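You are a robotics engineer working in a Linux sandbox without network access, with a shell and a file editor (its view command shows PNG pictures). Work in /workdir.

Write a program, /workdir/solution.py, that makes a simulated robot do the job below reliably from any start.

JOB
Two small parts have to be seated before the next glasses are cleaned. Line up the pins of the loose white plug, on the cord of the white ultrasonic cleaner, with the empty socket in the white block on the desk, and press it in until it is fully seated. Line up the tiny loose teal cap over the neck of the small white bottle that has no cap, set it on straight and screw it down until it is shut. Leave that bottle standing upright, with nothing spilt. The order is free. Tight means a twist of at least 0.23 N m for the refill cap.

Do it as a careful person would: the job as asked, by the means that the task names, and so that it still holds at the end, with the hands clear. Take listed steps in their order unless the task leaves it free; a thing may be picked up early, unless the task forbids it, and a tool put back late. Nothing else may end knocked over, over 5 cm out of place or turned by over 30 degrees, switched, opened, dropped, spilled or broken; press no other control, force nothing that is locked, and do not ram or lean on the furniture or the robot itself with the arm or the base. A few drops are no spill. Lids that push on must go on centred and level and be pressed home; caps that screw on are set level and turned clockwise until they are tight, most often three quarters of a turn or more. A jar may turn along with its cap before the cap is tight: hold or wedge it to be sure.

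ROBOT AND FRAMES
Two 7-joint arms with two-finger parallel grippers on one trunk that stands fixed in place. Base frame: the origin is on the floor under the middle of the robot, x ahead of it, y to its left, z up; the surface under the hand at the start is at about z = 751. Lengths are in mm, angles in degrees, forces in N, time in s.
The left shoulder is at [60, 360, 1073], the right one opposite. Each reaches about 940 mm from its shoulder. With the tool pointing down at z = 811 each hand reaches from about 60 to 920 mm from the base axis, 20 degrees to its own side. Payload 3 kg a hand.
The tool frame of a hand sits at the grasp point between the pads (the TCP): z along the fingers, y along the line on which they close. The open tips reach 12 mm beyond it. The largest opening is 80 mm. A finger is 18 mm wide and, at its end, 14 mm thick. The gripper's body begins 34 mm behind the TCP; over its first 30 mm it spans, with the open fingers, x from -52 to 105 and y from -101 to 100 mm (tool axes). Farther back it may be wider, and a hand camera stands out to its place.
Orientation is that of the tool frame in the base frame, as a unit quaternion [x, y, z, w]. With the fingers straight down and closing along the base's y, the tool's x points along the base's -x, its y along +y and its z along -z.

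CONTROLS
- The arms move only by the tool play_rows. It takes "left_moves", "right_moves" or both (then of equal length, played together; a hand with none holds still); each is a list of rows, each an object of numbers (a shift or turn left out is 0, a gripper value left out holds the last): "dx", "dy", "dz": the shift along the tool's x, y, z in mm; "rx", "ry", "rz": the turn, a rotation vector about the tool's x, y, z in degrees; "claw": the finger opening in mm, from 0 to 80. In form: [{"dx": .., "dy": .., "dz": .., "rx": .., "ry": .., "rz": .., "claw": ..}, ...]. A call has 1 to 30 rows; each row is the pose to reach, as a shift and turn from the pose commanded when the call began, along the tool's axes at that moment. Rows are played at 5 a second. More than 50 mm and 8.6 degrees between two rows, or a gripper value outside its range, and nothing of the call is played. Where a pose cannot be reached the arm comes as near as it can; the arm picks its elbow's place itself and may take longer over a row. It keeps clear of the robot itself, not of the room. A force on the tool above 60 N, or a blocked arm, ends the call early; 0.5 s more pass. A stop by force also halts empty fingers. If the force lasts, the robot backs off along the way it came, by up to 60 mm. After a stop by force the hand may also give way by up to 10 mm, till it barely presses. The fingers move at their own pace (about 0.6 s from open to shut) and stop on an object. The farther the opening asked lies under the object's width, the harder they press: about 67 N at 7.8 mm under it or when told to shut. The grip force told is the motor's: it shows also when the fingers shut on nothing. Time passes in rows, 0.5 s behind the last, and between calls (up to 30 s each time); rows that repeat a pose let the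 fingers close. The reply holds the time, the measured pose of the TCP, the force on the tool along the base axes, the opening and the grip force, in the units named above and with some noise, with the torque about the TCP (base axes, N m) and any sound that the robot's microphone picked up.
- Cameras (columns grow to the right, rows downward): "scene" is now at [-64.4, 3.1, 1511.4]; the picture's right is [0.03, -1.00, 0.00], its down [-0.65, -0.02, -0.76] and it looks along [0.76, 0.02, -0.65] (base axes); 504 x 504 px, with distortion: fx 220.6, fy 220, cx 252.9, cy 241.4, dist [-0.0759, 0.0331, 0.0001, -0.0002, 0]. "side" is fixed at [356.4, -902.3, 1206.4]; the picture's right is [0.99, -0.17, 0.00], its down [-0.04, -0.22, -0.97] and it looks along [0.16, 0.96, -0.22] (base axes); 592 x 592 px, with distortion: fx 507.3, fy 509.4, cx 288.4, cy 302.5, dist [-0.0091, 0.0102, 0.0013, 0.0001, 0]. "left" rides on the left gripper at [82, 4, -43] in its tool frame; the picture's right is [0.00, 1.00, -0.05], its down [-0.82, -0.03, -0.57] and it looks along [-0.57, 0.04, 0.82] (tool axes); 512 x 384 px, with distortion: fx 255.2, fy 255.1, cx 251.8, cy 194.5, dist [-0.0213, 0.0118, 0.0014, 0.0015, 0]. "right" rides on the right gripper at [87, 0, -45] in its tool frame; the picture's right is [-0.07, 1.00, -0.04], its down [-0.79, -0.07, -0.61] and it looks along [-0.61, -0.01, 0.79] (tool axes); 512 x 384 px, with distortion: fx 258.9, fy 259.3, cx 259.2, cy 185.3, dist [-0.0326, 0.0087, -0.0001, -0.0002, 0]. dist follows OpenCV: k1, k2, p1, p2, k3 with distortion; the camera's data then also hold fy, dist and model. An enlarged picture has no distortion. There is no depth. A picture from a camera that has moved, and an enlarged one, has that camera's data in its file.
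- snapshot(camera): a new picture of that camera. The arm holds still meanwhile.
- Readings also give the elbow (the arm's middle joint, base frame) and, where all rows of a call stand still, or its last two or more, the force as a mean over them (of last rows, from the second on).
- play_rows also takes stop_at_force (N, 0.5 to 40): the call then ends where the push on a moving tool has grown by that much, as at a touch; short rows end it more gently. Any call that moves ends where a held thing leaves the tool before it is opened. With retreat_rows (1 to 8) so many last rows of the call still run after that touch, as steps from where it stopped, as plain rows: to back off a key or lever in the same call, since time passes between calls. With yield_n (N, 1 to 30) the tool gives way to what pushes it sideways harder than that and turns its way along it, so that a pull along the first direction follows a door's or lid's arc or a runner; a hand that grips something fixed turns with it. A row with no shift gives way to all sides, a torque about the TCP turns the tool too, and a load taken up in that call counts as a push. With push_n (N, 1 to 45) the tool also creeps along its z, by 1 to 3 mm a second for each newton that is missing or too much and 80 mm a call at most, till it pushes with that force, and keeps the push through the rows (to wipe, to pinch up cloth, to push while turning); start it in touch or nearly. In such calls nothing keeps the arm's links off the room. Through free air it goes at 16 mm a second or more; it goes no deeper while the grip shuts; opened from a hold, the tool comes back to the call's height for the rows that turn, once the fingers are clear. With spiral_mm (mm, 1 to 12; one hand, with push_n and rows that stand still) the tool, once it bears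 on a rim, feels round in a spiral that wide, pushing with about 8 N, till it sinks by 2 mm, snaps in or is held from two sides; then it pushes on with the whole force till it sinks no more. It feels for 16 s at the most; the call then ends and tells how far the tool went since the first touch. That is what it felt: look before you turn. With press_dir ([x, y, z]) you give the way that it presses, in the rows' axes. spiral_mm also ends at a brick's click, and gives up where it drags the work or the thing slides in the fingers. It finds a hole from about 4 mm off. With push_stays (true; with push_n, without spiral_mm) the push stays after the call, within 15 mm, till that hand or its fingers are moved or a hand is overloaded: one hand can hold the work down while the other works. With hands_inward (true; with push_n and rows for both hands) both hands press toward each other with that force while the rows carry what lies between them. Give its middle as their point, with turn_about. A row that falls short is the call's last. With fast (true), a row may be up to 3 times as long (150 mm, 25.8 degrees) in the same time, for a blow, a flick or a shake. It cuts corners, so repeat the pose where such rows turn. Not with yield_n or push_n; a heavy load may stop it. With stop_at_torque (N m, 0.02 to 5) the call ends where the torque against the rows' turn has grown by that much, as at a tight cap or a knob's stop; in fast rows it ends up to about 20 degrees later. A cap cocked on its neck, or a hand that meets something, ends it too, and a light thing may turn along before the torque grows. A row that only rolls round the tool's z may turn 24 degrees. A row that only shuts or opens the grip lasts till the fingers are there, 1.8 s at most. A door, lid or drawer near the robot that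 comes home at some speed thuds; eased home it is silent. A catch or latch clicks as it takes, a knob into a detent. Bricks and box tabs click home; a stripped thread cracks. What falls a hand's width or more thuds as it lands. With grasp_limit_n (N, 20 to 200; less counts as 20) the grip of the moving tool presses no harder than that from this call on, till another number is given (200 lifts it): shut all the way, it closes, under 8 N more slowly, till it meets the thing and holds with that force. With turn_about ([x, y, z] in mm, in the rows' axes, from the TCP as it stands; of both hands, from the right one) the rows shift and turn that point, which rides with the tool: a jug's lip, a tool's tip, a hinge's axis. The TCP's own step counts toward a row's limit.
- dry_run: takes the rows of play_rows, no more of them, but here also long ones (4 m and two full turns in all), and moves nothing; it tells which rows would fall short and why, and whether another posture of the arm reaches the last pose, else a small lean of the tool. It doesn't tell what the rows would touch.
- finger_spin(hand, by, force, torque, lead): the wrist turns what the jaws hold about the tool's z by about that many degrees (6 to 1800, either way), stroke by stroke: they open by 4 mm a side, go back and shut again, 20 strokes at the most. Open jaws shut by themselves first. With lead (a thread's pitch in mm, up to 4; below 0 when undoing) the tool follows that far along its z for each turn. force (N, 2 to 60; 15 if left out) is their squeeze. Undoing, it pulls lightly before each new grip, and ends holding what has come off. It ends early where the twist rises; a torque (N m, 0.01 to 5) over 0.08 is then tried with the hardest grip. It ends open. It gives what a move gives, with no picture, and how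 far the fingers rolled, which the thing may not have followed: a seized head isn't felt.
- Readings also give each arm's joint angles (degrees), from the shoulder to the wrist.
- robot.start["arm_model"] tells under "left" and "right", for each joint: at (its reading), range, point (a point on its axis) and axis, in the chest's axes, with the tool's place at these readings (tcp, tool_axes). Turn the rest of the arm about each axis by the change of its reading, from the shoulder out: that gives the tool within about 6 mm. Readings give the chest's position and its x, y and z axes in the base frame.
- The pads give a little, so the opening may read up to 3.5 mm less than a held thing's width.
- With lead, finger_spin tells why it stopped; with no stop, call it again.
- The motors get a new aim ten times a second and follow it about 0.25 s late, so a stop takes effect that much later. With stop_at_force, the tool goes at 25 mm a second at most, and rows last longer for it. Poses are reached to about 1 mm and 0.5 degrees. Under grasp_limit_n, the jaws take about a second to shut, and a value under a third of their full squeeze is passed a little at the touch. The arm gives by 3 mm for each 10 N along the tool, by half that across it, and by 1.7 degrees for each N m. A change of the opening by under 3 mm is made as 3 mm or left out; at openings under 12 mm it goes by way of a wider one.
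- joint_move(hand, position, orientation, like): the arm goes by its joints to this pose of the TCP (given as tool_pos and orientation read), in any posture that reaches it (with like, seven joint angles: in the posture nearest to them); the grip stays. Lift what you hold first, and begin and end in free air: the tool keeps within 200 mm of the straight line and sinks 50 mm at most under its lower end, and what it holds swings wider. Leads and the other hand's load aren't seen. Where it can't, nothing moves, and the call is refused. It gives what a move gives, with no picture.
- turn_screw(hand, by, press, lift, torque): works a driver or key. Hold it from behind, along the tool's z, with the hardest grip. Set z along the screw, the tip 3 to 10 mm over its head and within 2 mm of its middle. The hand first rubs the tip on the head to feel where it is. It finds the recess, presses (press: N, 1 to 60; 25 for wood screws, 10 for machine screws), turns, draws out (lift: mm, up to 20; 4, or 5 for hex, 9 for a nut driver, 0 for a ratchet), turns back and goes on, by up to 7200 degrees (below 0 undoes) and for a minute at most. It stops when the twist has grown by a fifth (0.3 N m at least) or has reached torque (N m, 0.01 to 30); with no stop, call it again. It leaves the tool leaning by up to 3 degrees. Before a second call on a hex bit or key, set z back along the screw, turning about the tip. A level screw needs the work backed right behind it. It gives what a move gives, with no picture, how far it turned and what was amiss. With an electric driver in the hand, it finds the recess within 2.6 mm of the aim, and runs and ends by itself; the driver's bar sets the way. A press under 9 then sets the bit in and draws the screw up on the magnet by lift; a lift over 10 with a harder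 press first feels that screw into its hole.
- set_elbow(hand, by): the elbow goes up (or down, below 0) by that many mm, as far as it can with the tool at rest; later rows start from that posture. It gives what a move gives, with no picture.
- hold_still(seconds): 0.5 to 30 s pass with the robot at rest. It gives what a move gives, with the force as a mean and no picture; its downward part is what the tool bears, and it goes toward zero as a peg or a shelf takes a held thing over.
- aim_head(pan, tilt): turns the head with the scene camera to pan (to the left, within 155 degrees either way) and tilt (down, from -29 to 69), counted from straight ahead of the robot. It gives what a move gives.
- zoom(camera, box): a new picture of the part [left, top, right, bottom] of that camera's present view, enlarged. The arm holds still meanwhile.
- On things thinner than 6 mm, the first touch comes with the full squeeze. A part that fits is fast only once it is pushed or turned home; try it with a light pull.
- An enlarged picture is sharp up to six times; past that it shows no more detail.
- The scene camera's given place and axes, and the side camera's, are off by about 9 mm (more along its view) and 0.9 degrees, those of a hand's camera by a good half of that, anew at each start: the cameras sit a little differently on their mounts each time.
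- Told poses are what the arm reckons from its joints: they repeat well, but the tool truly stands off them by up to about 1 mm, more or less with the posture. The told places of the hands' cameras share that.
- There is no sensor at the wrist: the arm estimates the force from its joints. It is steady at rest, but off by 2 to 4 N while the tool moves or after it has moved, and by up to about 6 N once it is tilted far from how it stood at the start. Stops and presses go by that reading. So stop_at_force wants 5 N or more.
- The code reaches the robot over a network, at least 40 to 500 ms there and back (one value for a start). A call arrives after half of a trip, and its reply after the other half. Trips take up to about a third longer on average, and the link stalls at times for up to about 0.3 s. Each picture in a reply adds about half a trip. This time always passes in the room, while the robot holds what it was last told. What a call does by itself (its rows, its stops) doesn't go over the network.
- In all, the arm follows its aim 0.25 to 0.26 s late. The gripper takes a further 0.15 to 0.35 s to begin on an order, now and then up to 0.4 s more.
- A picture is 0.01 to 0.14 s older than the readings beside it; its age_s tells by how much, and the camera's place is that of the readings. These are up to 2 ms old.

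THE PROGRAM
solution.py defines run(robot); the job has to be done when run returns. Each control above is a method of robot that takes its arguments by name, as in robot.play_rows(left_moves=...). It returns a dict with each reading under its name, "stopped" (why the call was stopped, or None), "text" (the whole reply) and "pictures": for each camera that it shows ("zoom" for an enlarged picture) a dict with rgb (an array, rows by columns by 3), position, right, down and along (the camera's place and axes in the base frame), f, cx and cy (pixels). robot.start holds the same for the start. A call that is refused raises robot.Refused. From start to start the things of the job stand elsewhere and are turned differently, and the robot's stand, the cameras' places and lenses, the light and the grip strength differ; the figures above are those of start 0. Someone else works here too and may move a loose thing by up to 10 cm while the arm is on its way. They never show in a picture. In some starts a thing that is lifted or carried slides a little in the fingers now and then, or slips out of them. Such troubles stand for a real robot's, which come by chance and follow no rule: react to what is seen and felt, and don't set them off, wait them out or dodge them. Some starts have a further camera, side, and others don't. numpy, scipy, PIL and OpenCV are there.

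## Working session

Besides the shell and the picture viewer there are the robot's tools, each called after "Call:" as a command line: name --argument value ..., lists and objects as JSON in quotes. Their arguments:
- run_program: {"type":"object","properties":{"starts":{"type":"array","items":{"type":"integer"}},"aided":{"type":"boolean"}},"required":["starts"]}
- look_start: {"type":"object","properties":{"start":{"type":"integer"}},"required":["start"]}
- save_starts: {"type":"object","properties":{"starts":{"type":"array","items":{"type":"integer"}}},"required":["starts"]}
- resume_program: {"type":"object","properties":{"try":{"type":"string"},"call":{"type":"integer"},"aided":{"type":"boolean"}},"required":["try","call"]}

Start 0 reads:
time: 0.0
left_tool_pos: [525.1, 235.9, 1186.1]
left_orientation: [0.0, 1.0, 0.0, 0.0]
left_wrist_force: [0.0, 0.0, 0.0]
left_ft_torque: [0.0, 0.0, 0.0]
left_finger_gap: 80.0
left_grasp_force: 0.0
left_joint angles: [7.8, -14.7, 6.4, 117.6, 1.7, 76.9, 13.5]
left_elbow: [58.1, 350.9, 1399.0]
right_tool_pos: [596.8, -250.5, 1133.6]
right_orientation: [0.0, 1.0, 0.0, 0.0]
right_wrist_force: [0.0, 0.0, 0.0]
right_ft_torque: [0.0, 0.0, 0.0]
right_finger_gap: 80.0
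right_grasp_force: 0.0
right_joint angles: [6.7, -2.2, 4.8, 111.8, 0.2, 70.4, 11.4]
right_elbow: [129.0, -344.9, 1391.9]
chest position: [0.0, -0.1, 1073.1]
chest axes: [[1.0, -0.0004, 0.0], [0.0004, 1.0, 0.0], [0.0, 0.0, 1.0]]
head pan, tilt: [1.8, 40.3]
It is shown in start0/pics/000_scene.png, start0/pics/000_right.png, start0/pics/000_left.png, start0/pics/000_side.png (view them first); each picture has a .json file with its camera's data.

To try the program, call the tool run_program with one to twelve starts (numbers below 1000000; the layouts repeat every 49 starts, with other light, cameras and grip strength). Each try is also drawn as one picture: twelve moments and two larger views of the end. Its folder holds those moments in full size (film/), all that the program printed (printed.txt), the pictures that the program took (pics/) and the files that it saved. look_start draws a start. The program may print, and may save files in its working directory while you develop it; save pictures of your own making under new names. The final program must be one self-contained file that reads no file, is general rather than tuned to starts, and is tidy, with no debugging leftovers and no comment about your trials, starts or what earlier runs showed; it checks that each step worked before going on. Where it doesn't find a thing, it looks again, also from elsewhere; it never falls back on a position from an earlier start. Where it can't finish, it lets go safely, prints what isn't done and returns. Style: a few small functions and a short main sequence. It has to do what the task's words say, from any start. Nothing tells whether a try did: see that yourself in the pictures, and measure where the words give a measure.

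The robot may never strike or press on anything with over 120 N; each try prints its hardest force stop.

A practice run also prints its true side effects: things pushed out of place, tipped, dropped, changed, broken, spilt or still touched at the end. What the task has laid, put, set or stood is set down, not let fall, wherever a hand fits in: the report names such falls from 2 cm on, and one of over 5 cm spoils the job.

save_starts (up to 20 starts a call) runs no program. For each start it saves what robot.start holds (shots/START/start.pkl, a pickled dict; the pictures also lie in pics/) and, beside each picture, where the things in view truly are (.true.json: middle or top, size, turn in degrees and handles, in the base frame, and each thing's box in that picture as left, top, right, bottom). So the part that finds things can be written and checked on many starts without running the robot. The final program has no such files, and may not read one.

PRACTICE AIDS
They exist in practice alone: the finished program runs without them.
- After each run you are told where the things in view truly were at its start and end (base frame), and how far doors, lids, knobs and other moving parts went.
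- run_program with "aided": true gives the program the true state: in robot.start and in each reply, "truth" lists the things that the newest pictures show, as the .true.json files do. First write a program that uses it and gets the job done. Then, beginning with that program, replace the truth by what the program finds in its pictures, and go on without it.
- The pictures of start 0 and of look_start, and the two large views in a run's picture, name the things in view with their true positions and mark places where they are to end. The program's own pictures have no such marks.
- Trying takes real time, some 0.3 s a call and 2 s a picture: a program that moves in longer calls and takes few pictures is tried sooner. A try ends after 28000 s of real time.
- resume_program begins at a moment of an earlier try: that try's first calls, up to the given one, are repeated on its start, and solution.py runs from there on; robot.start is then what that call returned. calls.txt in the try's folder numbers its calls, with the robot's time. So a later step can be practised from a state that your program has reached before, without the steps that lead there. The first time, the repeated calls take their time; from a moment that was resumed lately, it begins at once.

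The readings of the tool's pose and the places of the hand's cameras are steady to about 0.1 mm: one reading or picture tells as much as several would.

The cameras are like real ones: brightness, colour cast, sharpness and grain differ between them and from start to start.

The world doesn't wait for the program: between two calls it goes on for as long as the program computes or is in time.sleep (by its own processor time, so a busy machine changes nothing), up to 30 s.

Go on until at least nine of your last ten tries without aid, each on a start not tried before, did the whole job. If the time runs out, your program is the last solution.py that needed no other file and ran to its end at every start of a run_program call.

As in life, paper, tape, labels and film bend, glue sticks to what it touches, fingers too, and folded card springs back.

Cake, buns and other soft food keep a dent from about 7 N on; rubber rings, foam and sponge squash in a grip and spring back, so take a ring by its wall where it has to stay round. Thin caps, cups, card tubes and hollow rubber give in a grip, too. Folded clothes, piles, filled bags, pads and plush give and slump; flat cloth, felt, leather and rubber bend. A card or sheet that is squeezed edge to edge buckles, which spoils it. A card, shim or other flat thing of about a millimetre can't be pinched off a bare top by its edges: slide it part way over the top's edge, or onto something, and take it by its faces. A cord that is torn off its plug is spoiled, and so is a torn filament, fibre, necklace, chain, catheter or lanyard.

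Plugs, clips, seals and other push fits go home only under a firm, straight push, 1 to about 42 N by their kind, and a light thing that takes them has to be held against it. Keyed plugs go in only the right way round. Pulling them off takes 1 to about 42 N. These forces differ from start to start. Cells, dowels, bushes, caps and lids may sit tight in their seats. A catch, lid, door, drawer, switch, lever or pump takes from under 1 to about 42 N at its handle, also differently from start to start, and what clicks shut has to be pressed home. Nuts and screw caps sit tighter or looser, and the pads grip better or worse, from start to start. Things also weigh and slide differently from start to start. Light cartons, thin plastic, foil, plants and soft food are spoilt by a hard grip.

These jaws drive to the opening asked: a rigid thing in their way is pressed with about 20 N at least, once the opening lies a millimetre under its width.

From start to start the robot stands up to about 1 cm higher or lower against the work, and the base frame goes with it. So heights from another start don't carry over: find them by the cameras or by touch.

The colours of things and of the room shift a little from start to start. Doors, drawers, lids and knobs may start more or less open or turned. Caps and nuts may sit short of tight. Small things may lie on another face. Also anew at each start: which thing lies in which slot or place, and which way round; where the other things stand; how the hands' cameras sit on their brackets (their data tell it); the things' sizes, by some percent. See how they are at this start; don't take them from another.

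```bash
cd /workdir && ls -laR . | head -50 && cat start0/pics/*.json; nproc; free -g; python3 -c "import cv2, scipy, numpy; print(cv2.__version__, scipy.__version__, numpy.__version__)"; pip list 2>/dev/null
```

```text
.:
total 16
drwxr-xr-x  4 agent agent 4096 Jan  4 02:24 .
drwxr-xr-x 22 root  root  4096 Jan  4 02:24 ..
drwxr-xr-x  2 agent agent 4096 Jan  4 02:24 pics
drwxr-xr-x  3 agent agent 4096 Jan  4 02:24 start0

./pics:
total 8
drwxr-xr-x 2 agent agent 4096 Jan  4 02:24 .
drwxr-xr-x 4 agent agent 4096 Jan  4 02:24 ..

./start0:
total 12
drwxr-xr-x 3 agent agent 4096 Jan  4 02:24 .
drwxr-xr-x 4 agent agent 4096 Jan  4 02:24 ..
drwxr-xr-x 2 agent agent 4096 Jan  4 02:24 pics

./start0/pics:
total 1424
drwxr-xr-x 2 agent agent   4096 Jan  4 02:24 .
drwxr-xr-x 3 agent agent   4096 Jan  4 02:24 ..
-rw-r--r-- 1 agent agent    274 Jan  1  1970 000_left.json
-rw-r--r-- 1 agent agent 292182 Jan  1  1970 000_left.png
-rw-r--r-- 1 agent agent    278 Jan  1  1970 000_right.json
-rw-r--r-- 1 agent agent 282116 Jan  1  1970 000_right.png
-rw-r--r-- 1 agent agent    272 Jan  1  1970 000_scene.json
-rw-r--r-- 1 agent agent 385075 Jan  1  1970 000_scene.png
-rw-r--r-- 1 agent agent    273 Jan  1  1970 000_side.json
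-rw-r--r-- 1 agent agent 465744 Jan  1  1970 000_side.png
{"position": [441.7, 239.8, 1230.3], "right": [0.0025, 0.9986, 0.0524], "down": [0.8222, -0.0318, 0.5683], "along": [0.5692, 0.0417, -0.8211], "f": 255.2, "cx": 251.8, "cy": 194.5, "fy": 255.1, "dist": [-0.0213, 0.0118, 0.0014, 0.0015, 0], "model": "radial", "age_s": 0.044}{"position": [509.9, -250.4, 1179.2], "right": [0.0661, 0.9971, 0.0377], "down": [0.7879, -0.0754, 0.6113], "along": [0.6124, -0.0107, -0.7905], "f": 258.9, "cx": 259.2, "cy": 185.3, "fy": 259.3, "dist": [-0.0326, 0.0087, -0.0001, -0.0002, 0], "model": "radial", "age_s": 0.032}{"position": [-64.4, 3.1, 1511.4], "right": [0.0314, -0.9995, 0.0], "down": [-0.6459, -0.0203, -0.7632], "along": [0.7628, 0.024, -0.6462], "f": 220.6, "cx": 252.9, "cy": 241.4, "fy": 220.0, "dist": [-0.0759, 0.0331, 0.0001, -0.0002, 0], "model": "radial", "age_s": 0.036}{"position": [356.4, -902.3, 1206.4], "right": [0.986, -0.167, 0.0], "down": [-0.0372, -0.2195, -0.9749], "along": [0.1628, 0.9612, -0.2226], "f": 507.3, "cx": 288.4, "cy": 302.5, "fy": 509.4, "dist": [-0.0091, 0.0102, 0.0013, 0.0001, 0], "model": "radial", "age_s": 0.048}2
               total        used        free      shared  buff/cache   available
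Mem:               3           0           3           0           0           3
Swap:              0           0           0
4.12.0 1.16.1 2.3.5
```

View /workdir/start0/pics/000_scene.png

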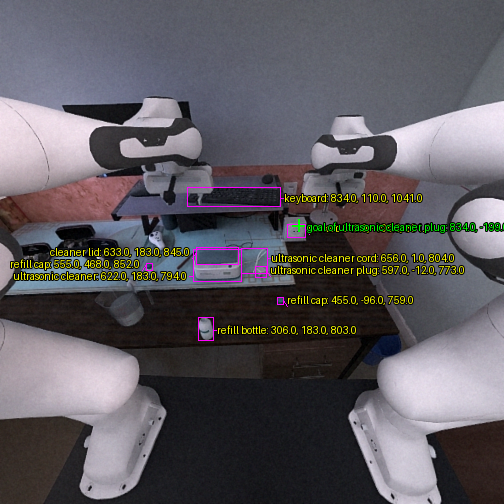

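View /workdir/start0/pics/000_right.png

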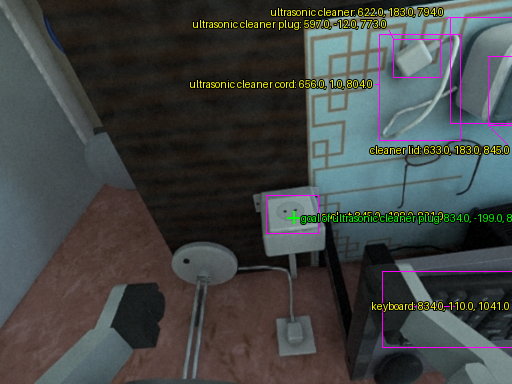

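View /workdir/start0/pics/000_left.png

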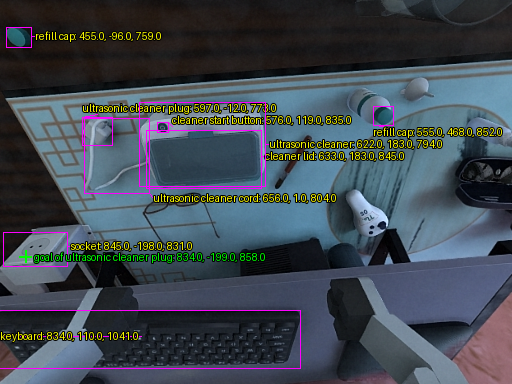

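View /workdir/start0/pics/000_side.png

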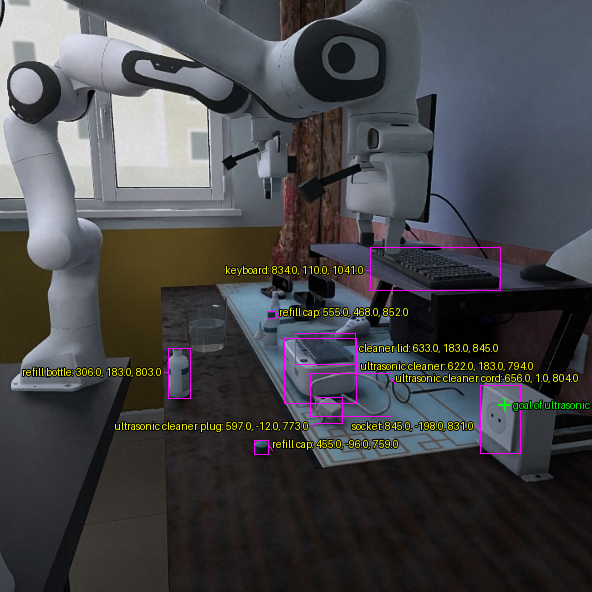

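Call:
save_starts --starts '[0,1,2,3,4,5,6,7,8,9,10,11,12,13,14,15,16,17,18,19]'

```text
shots/0: start.pkl, pics/000_scene.true.json, pics/000_right.true.json, pics/000_left.true.json, pics/000_side.true.json
shots/1: start.pkl, pics/000_scene.true.json, pics/000_right.true.json, pics/000_left.true.json, pics/000_side.true.json
shots/2: start.pkl, pics/000_scene.true.json, pics/000_right.true.json, pics/000_left.true.json, pics/000_side.true.json
shots/3: start.pkl, pics/000_scene.true.json, pics/000_right.true.json, pics/000_left.true.json, pics/000_side.true.json
shots/4: start.pkl, pics/000_scene.true.json, pics/000_right.true.json, pics/000_left.true.json, pics/000_side.true.json
shots/5: start.pkl, pics/000_scene.true.json, pics/000_right.true.json, pics/000_left.true.json, pics/000_side.true.json
shots/6: start.pkl, pics/000_scene.true.json, pics/000_right.true.json, pics/000_left.true.json, pics/000_side.true.json
shots/7: start.pkl, pics/000_scene.true.json, pics/000_right.true.json, pics/000_left.true.json, pics/000_side.true.json
shots/8: start.pkl, pics/000_scene.true.json, pics/000_right.true.json, pics/000_left.true.json, pics/000_side.true.json
shots/9: start.pkl, pics/000_scene.true.json, pics/000_right.true.json, pics/000_left.true.json, pics/000_side.true.json
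shots/10: start.pkl, pics/000_scene.true.json, pics/000_right.true.json, pics/000_left.true.json, pics/000_side.true.json
shots/11: start.pkl, pics/000_scene.true.json, pics/000_right.true.json, pics/000_left.true.json, pics/000_side.true.json
shots/12: start.pkl, pics/000_scene.true.json, pics/000_right.true.json, pics/000_left.true.json, pics/000_side.true.json
shots/13: start.pkl, pics/000_scene.true.json, pics/000_right.true.json, pics/000_left.true.json, pics/000_side.true.json
shots/14: start.pkl, pics/000_scene.true.json, pics/000_right.true.json, pics/000_left.true.json, pics/000_side.true.json
shots/15: start.pkl, pics/000_scene.true.json, pics/000_right.true.json, pics/000_left.true.json, pics/000_side.true.json
shots/16: start.pkl, pics/000_scene.true.json, pics/000_right.true.json, pics/000_left.true.json, pics/000_side.true.json
shots/17: start.pkl, pics/000_scene.true.json, pics/000_right.true.json, pics/000_left.true.json, pics/000_side.true.json
shots/18: start.pkl, pics/000_scene.true.json, pics/000_right.true.json, pics/000_left.true.json, pics/000_side.true.json
shots/19: start.pkl, pics/000_scene.true.json, pics/000_right.true.json, pics/000_left.true.json, pics/000_side.true.json
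```

Call:
look_start --start 1

```text
time: 0.0
left_tool_pos: [592.9, 217.9, 1176.2]
left_orientation: [0.0, 1.0, 0.0, 0.0]
left_wrist_force: [0.0, 0.0, 0.0]
left_ft_torque: [0.0, 0.0, 0.0]
left_finger_gap: 80.1
left_grasp_force: 0.0
left_joint angles: [7.5, -2.1, 7.3, 105.5, 0.3, 76.6, 14.8]
left_elbow: [128.1, 340.1, 1392.0]
right_tool_pos: [513.6, -221.8, 1086.0]
right_orientation: [0.001, 1.0, 0.001, 0.001]
right_wrist_force: [0.0, 0.0, 0.0]
right_ft_torque: [0.0, 0.0, 0.0]
right_finger_gap: 80.1
right_grasp_force: 0.0
right_joint angles: [9.3, -13.4, 7.2, 131.2, 2.0, 62.0, 15.5]
right_elbow: [64.9, -348.9, 1399.0]
chest position: [0.2, -0.1, 1072.9]
chest axes: [[1.0, 0.0003, 0.0], [-0.0003, 1.0, 0.0], [0.0, 0.0, 1.0]]
head pan, tilt: [7.9, 53.0]
pictures: runs/002_start1/pics/000_scene.png, runs/002_start1/pics/000_right.png, runs/002_start1/pics/000_left.png, runs/002_start1/pics/000_side.png
```

```bash
cd /workdir && ls shots/0 shots/0/pics; cat shots/0/pics/000_scene.true.json; echo; cat shots/0/pics/000_side.true.json; echo; python3 -c "
import pickle
d=pickle.load(open('shots/0/start.pkl','rb'))
for k,v in d.items():
    if k=='pictures':
        for c,p in v.items(): print(c,{a:(b if a!='rgb' else b.shape) for a,b in p.items()})
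    else: print(k,repr(v))
"
```

```text
shots/0:
pics
start.pkl

shots/0/pics:
000_left.json
000_left.png
000_left.true.json
000_right.json
000_right.png
000_right.true.json
000_scene.json
000_scene.png
000_scene.true.json
000_side.json
000_side.png
000_side.true.json
{"time_s": 0.0, "things": [{"name": "ultrasonic cleaner plug", "centre": [597.0, -12.0, 773.0], "size": [36.0, 40.0, 43.0], "yaw": -139.0, "tilt": 18, "foot_top_z": [747.0, 800.0], "box": [255, 266, 266, 277]}, {"name": "socket", "centre": [845.0, -198.0, 831.0], "size": [84.0, 84.0, 22.0], "yaw": -86.0, "tilt": 90, "foot_top_z": [789.0, 873.0], "box": [287, 224, 305, 237]}, {"name": "refill bottle", "centre": [306.0, 183.0, 803.0], "size": [44.0, 44.0, 104.0], "yaw": 168.0, "tilt": 0, "foot_top_z": [751.0, 855.0], "box": [198, 317, 213, 340]}, {"name": "cleaner lid", "centre": [633.0, 183.0, 845.0], "handles": [[583.0, 180.0, 845.0]], "moves": "turns", "axis": [-0.07, 1.0, 0.0], "pivot": [681.0, 187.0, 838.0], "now": -0.0, "shut_open": [0.0, 98.0], "box": [196, 247, 238, 264]}, {"name": "keyboard", "centre": [834.0, 110.0, 1041.0], "size": [421.0, 127.0, 27.0], "yaw": -95.0, "tilt": 0, "foot_top_z": [1027.0, 1055.0], "box": [187, 187, 280, 206]}, {"name": "cleaner start button", "centre": [576.0, 119.0, 835.0], "handles": [[576.0, 119.0, 837.0]], "moves": "slides", "axis": [0.0, 0.0, -1.0], "now": -0.0, "shut_open": [0.0, 2.0]}, {"name": "refill cap", "centre": [555.0, 468.0, 852.0], "size": [26.0, 26.0, 15.0], "yaw": -111.0, "tilt": 0, "foot_top_z": [845.0, 860.0], "box": [146, 263, 152, 270]}, {"name": "ultrasonic cleaner", "centre": [622.0, 183.0, 794.0], "size": [205.0, 125.0, 82.0], "yaw": -86.0, "tilt": 0, "foot_top_z": [753.0, 835.0], "box": [193, 249, 241, 281]}, {"name": "ultrasonic cleaner cord",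 "centre": [656.0, 1.0, 804.0], "corners": [[709.0, -20.0, 772.0], [651.0, 81.0, 767.0], [569.0, 13.0, 819.0], [709.0, -44.0, 807.0]], "top_z": 850.0, "box": [241, 248, 267, 273]}, {"name": "refill cap", "centre": [455.0, -96.0, 759.0], "size": [26.0, 26.0, 15.0], "yaw": -89.0, "tilt": 0, "foot_top_z": [751.0, 766.0], "box": [277, 297, 283, 304]}]}
{"time_s": 0.0, "things": [{"name": "ultrasonic cleaner plug", "centre": [597.0, -12.0, 773.0], "size": [36.0, 40.0, 43.0], "yaw": -139.0, "tilt": 18, "foot_top_z": [747.0, 800.0], "box": [315, 397, 342, 423]}, {"name": "socket", "centre": [845.0, -198.0, 831.0], "size": [84.0, 84.0, 22.0], "yaw": -86.0, "tilt": 90, "foot_top_z": [789.0, 873.0], "box": [480, 385, 520, 453]}, {"name": "refill bottle", "centre": [306.0, 183.0, 803.0], "size": [44.0, 44.0, 104.0], "yaw": 168.0, "tilt": 0, "foot_top_z": [751.0, 855.0], "box": [168, 348, 190, 398]}, {"name": "cleaner lid", "centre": [633.0, 183.0, 845.0], "handles": [[583.0, 180.0, 845.0]], "moves": "turns", "axis": [-0.07, 1.0, 0.0], "pivot": [681.0, 187.0, 838.0], "now": -0.0, "shut_open": [0.0, 98.0], "box": [295, 333, 355, 364]}, {"name": "keyboard", "centre": [834.0, 110.0, 1041.0], "size": [421.0, 127.0, 27.0], "yaw": -95.0, "tilt": 0, "foot_top_z": [1027.0, 1055.0], "box": [370, 247, 500, 290]}, {"name": "cleaner start button", "centre": [576.0, 119.0, 835.0], "handles": [[576.0, 119.0, 837.0]], "moves": "slides", "axis": [0.0, 0.0, -1.0], "now": -0.0, "shut_open": [0.0, 2.0]}, {"name": "refill cap", "centre": [555.0, 468.0, 852.0], "size": [26.0, 26.0, 15.0], "yaw": -111.0, "tilt": 0, "foot_top_z": [845.0, 860.0], "box": [267, 311, 275, 318]}, {"name": "ultrasonic cleaner", "centre": [622.0, 183.0, 794.0], "size": [205.0, 125.0, 82.0], "yaw": -86.0, "tilt": 0, "foot_top_z":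 [753.0, 835.0], "box": [284, 338, 356, 403]}, {"name": "ultrasonic cleaner cord", "centre": [656.0, 1.0, 804.0], "corners": [[709.0, -20.0, 772.0], [651.0, 81.0, 767.0], [569.0, 13.0, 819.0], [709.0, -44.0, 807.0]], "top_z": 850.0, "box": [310, 373, 391, 416]}, {"name": "refill cap", "centre": [455.0, -96.0, 759.0], "size": [26.0, 26.0, 15.0], "yaw": -89.0, "tilt": 0, "foot_top_z": [751.0, 766.0], "box": [254, 440, 268, 454]}]}
stopped None
text 'time: 0.0\nleft_tool_pos: [525.1, 235.9, 1186.1]\nleft_orientation: [0.0, 1.0, 0.0, 0.0]\nleft_wrist_force: [0.0, 0.0, 0.0]\nleft_ft_torque: [0.0, 0.0, 0.0]\nleft_finger_gap: 80.0\nleft_grasp_force: 0.0\nleft_joint angles: [7.8, -14.7, 6.4, 117.6, 1.7, 76.9, 13.5]\nleft_elbow: [58.1, 350.9, 1399.0]\nright_tool_pos: [596.8, -250.5, 1133.6]\nright_orientation: [0.0, 1.0, 0.0, 0.0]\nright_wrist_force: [0.0, 0.0, 0.0]\nright_ft_torque: [0.0, 0.0, 0.0]\nright_finger_gap: 80.0\nright_grasp_force: 0.0\nright_joint angles: [6.7, -2.2, 4.8, 111.8, 0.2, 70.4, 11.4]\nright_elbow: [129.0, -344.9, 1391.9]\nchest position: [0.0, -0.1, 1073.1]\nchest axes: [[1.0, -0.0004, 0.0], [0.0004, 1.0, 0.0], [0.0, 0.0, 1.0]]\nhead pan, tilt: [1.8, 40.3]'
time 0.0
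left_tool_pos [525.1, 235.9, 1186.1]
left_orientation [0.0, 1.0, 0.0, 0.0]
left_wrist_force [0.0, 0.0, 0.0]
left_ft_torque [0.0, 0.0, 0.0]
left_finger_gap 80.0
left_grasp_force 0.0
left_joint angles [7.8, -14.7, 6.4, 117.6, 1.7, 76.9, 13.5]
left_elbow [58.1, 350.9, 1399.0]
right_tool_pos [596.8, -250.5, 1133.6]
right_orientation [0.0, 1.0, 0.0, 0.0]
right_wrist_force [0.0, 0.0, 0.0]
right_ft_torque [0.0, 0.0, 0.0]
right_finger_gap 80.0
right_grasp_force 0.0
right_joint angles [6.7, -2.2, 4.8, 111.8, 0.2, 70.4, 11.4]
right_elbow [129.0, -344.9, 1391.9]
chest position [0.0, -0.1, 1073.1]
chest axes [[1.0, -0.0004, 0.0], [0.0004, 1.0, 0.0], [0.0, 0.0, 1.0]]
head pan, tilt [1.8, 40.3]
scene {'position': array([ -64.4,    3.1, 1511.4]), 'right': array([ 0.0314, -0.9995,  0.    ]), 'down': array([-0.6459, -0.0203, -0.7632]), 'along': array([ 0.7628,  0.024 , -0.6462]), 'f': 220.6, 'cx': 252.9, 'cy': 241.4, 'fy': 220.0, 'dist': array([-0.0759,  0.0331,  0.0001, -0.0002,  0.    ]), 'model': 'radial', 'age_s': 0.036, 'rgb': (504, 504, 3)}
right {'position': array([ 509.9, -250.4, 1179.2]), 'right': array([0.0661, 0.9971, 0.0377]), 'down': array([ 0.7879, -0.0754,  0.6113]), 'along': array([ 0.6124, -0.0107, -0.7905]), 'f': 258.9, 'cx': 259.2, 'cy': 185.3, 'fy': 259.3, 'dist': array([-0.0326,  0.0087, -0.0001, -0.0002,  0.    ]), 'model': 'radial', 'age_s': 0.032, 'rgb': (384, 512, 3)}
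left {'position': array([ 441.7,  239.8, 1230.3]), 'right': array([0.0025, 0.9986, 0.0524]), 'down': array([ 0.8222, -0.0318,  0.5683]), 'along': array([ 0.5692,  0.0417, -0.8211]), 'f': 255.2, 'cx': 251.8, 'cy': 194.5, 'fy': 255.1, 'dist': array([-0.0213,  0.0118,  0.0014,  0.0015,  0.    ]), 'model': 'radial', 'age_s': 0.044, 'rgb': (384, 512, 3)}
side {'position': array([ 356.4, -902.3, 1206.4]), 'right': array([ 0.986, -0.167,  0.   ]), 'down': array([-0.0372, -0.2195, -0.9749]), 'along': array([ 0.1628,  0.9612, -0.2226]), 'f': 507.3, 'cx': 288.4, 'cy': 302.5, 'fy': 509.4, 'dist': array([-0.0091,  0.0102,  0.0013,  0.0001,  0.    ]), 'model': 'radial', 'age_s': 0.048, 'rgb': (592, 592, 3)}
arm_model {'left': {'at': [7.76, -14.68, 6.37, 117.64, 1.65, 76.95, 13.53], 'range': [[-164.0, 164.0], [-99.0, 99.0], [-164.0, 164.0], [6.0, 174.0], [-164.0, 164.0], [-33.0, 179.0], [-209.0, 119.0]], 'point': [[60.0, 360.0, 0.0], [60.0, 360.0, 0.0], [-19.3, 370.8, 305.7], [58.0, 351.0, 326.5], [439.2, 256.7, 320.2], [439.2, 256.7, 320.2], [524.8, 236.1, 213.2]], 'axis': [[0.0, 0.0, -1.0], [0.1351, 0.9908, 0.0], [0.2511, -0.0342, -0.9674], [0.2406, 0.9702, 0.0281], [-0.9471, 0.2283, 0.2257], [0.2343, 0.9722, 0.0001], [-0.0002, 0.0, 1.0]], 'slides': [False, False, False, False, False, False, False], 'tcp': [524.8, 236.1, 113.2], 'tool_axes': [[-1.0, 0.0004, -0.0002], [0.0004, 1.0, 0.0], [0.0002, 0.0, -1.0]]}, 'right': {'at': [6.73, -2.17, 4.76, 111.77, 0.18, 70.4, 11.43], 'range': [[-164.0, 164.0], [-99.0, 99.0], [-164.0, 164.0], [6.0, 174.0], [-164.0, 164.0], [-33.0, 179.0], [-209.0, 119.0]], 'point': [[60.0, -360.0, 0.0], [60.0, -360.0, 0.0], [48.1, -361.4, 315.8], [128.9, -345.0, 318.9], [510.6, -267.6, 267.7], [510.6, -267.6, 267.7], [596.8, -250.2, 160.7]], 'axis': [[0.0, 0.0,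 1.0], [-0.1173, 0.9931, 0.0], [-0.0376, -0.0044, 0.9993], [-0.1991, 0.98, -0.0031], [0.9233, 0.1866, -0.3357], [-0.1981, 0.9802, -0.0001], [-0.0001, -0.0001, -1.0]], 'slides': [False, False, False, False, False, False, False], 'tcp': [596.8, -250.2, 60.7], 'tool_axes': [[-1.0, 0.0, 0.0001], [0.0, 1.0, -0.0001], [-0.0001, -0.0001, -1.0]]}}
```

Call:
save_starts --starts '[20,21,22,23,24,25,26,27,28,29,30,31,32,33,34,35,36,37,38,39]'

```text
shots/20: start.pkl, pics/000_scene.true.json, pics/000_right.true.json, pics/000_left.true.json, pics/000_side.true.json
shots/21: start.pkl, pics/000_scene.true.json, pics/000_right.true.json, pics/000_left.true.json, pics/000_side.true.json
shots/22: start.pkl, pics/000_scene.true.json, pics/000_right.true.json, pics/000_left.true.json, pics/000_side.true.json
shots/23: start.pkl, pics/000_scene.true.json, pics/000_right.true.json, pics/000_left.true.json, pics/000_side.true.json
shots/24: start.pkl, pics/000_scene.true.json, pics/000_right.true.json, pics/000_left.true.json, pics/000_side.true.json
shots/25: start.pkl, pics/000_scene.true.json, pics/000_right.true.json, pics/000_left.true.json, pics/000_side.true.json
shots/26: start.pkl, pics/000_scene.true.json, pics/000_right.true.json, pics/000_left.true.json, pics/000_side.true.json
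shots/27: start.pkl, pics/000_scene.true.json, pics/000_right.true.json, pics/000_left.true.json, pics/000_side.true.json
shots/28: start.pkl, pics/000_scene.true.json, pics/000_right.true.json, pics/000_left.true.json, pics/000_side.true.json
shots/29: start.pkl, pics/000_scene.true.json, pics/000_right.true.json, pics/000_left.true.json, pics/000_side.true.json
shots/30: start.pkl, pics/000_scene.true.json, pics/000_right.true.json, pics/000_left.true.json, pics/000_side.true.json
shots/31: start.pkl, pics/000_scene.true.json, pics/000_right.true.json, pics/000_left.true.json, pics/000_side.true.json
shots/32: start.pkl, pics/000_scene.true.json, pics/000_right.true.json, pics/000_left.true.json, pics/000_side.true.json
shots/33: start.pkl, pics/000_scene.true.json, pics/000_right.true.json, pics/000_left.true.json, pics/000_side.true.json
shots/34: start.pkl, pics/000_scene.true.json, pics/000_right.true.json, pics/000_left.true.json, pics/000_side.true.json
shots/35: start.pkl, pics/000_scene.true.json, pics/000_right.true.json, pics/000_left.true.json, pics/000_side.true.json
shots/36: start.pkl, pics/000_scene.true.json, pics/000_right.true.json, pics/000_left.true.json, pics/000_side.true.json
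shots/37: start.pkl, pics/000_scene.true.json, pics/000_right.true.json, pics/000_left.true.json, pics/000_side.true.json
shots/38: start.pkl, pics/000_scene.true.json, pics/000_right.true.json, pics/000_left.true.json, pics/000_side.true.json
shots/39: start.pkl, pics/000_scene.true.json, pics/000_right.true.json, pics/000_left.true.json, pics/000_side.true.json
```

Call:
save_starts --starts '[40,41,42,43,44,45,46,47,48,49,50,51,52,53,54,55,56,57,58,59]'

```text
shots/40: start.pkl, pics/000_scene.true.json, pics/000_right.true.json, pics/000_left.true.json, pics/000_side.true.json
shots/41: start.pkl, pics/000_scene.true.json, pics/000_right.true.json, pics/000_left.true.json, pics/000_side.true.json
shots/42: start.pkl, pics/000_scene.true.json, pics/000_right.true.json, pics/000_left.true.json, pics/000_side.true.json
shots/43: start.pkl, pics/000_scene.true.json, pics/000_right.true.json, pics/000_left.true.json, pics/000_side.true.json
shots/44: start.pkl, pics/000_scene.true.json, pics/000_right.true.json, pics/000_left.true.json, pics/000_side.true.json
shots/45: start.pkl, pics/000_scene.true.json, pics/000_right.true.json, pics/000_left.true.json, pics/000_side.true.json
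shots/46: start.pkl, pics/000_scene.true.json, pics/000_right.true.json, pics/000_left.true.json, pics/000_side.true.json
shots/47: start.pkl, pics/000_scene.true.json, pics/000_right.true.json, pics/000_left.true.json, pics/000_side.true.json
shots/48: start.pkl, pics/000_scene.true.json, pics/000_right.true.json, pics/000_left.true.json, pics/000_side.true.json
shots/49: start.pkl, pics/000_scene.true.json, pics/000_right.true.json, pics/000_left.true.json, pics/000_side.true.json
shots/50: start.pkl, pics/000_scene.true.json, pics/000_right.true.json, pics/000_left.true.json, pics/000_side.true.json
shots/51: start.pkl, pics/000_scene.true.json, pics/000_right.true.json, pics/000_left.true.json, pics/000_side.true.json
shots/52: start.pkl, pics/000_scene.true.json, pics/000_right.true.json, pics/000_left.true.json, pics/000_side.true.json
shots/53: start.pkl, pics/000_scene.true.json, pics/000_right.true.json, pics/000_left.true.json, pics/000_side.true.json
shots/54: start.pkl, pics/000_scene.true.json, pics/000_right.true.json, pics/000_left.true.json, pics/000_side.true.json
shots/55: start.pkl, pics/000_scene.true.json, pics/000_right.true.json, pics/000_left.true.json, pics/000_side.true.json
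shots/56: start.pkl, pics/000_scene.true.json, pics/000_right.true.json, pics/000_left.true.json, pics/000_side.true.json
shots/57: start.pkl, pics/000_scene.true.json, pics/000_right.true.json, pics/000_left.true.json, pics/000_side.true.json
shots/58: start.pkl, pics/000_scene.true.json, pics/000_right.true.json, pics/000_left.true.json, pics/000_side.true.json
shots/59: start.pkl, pics/000_scene.true.json, pics/000_right.true.json, pics/000_left.true.json, pics/000_side.true.json
```

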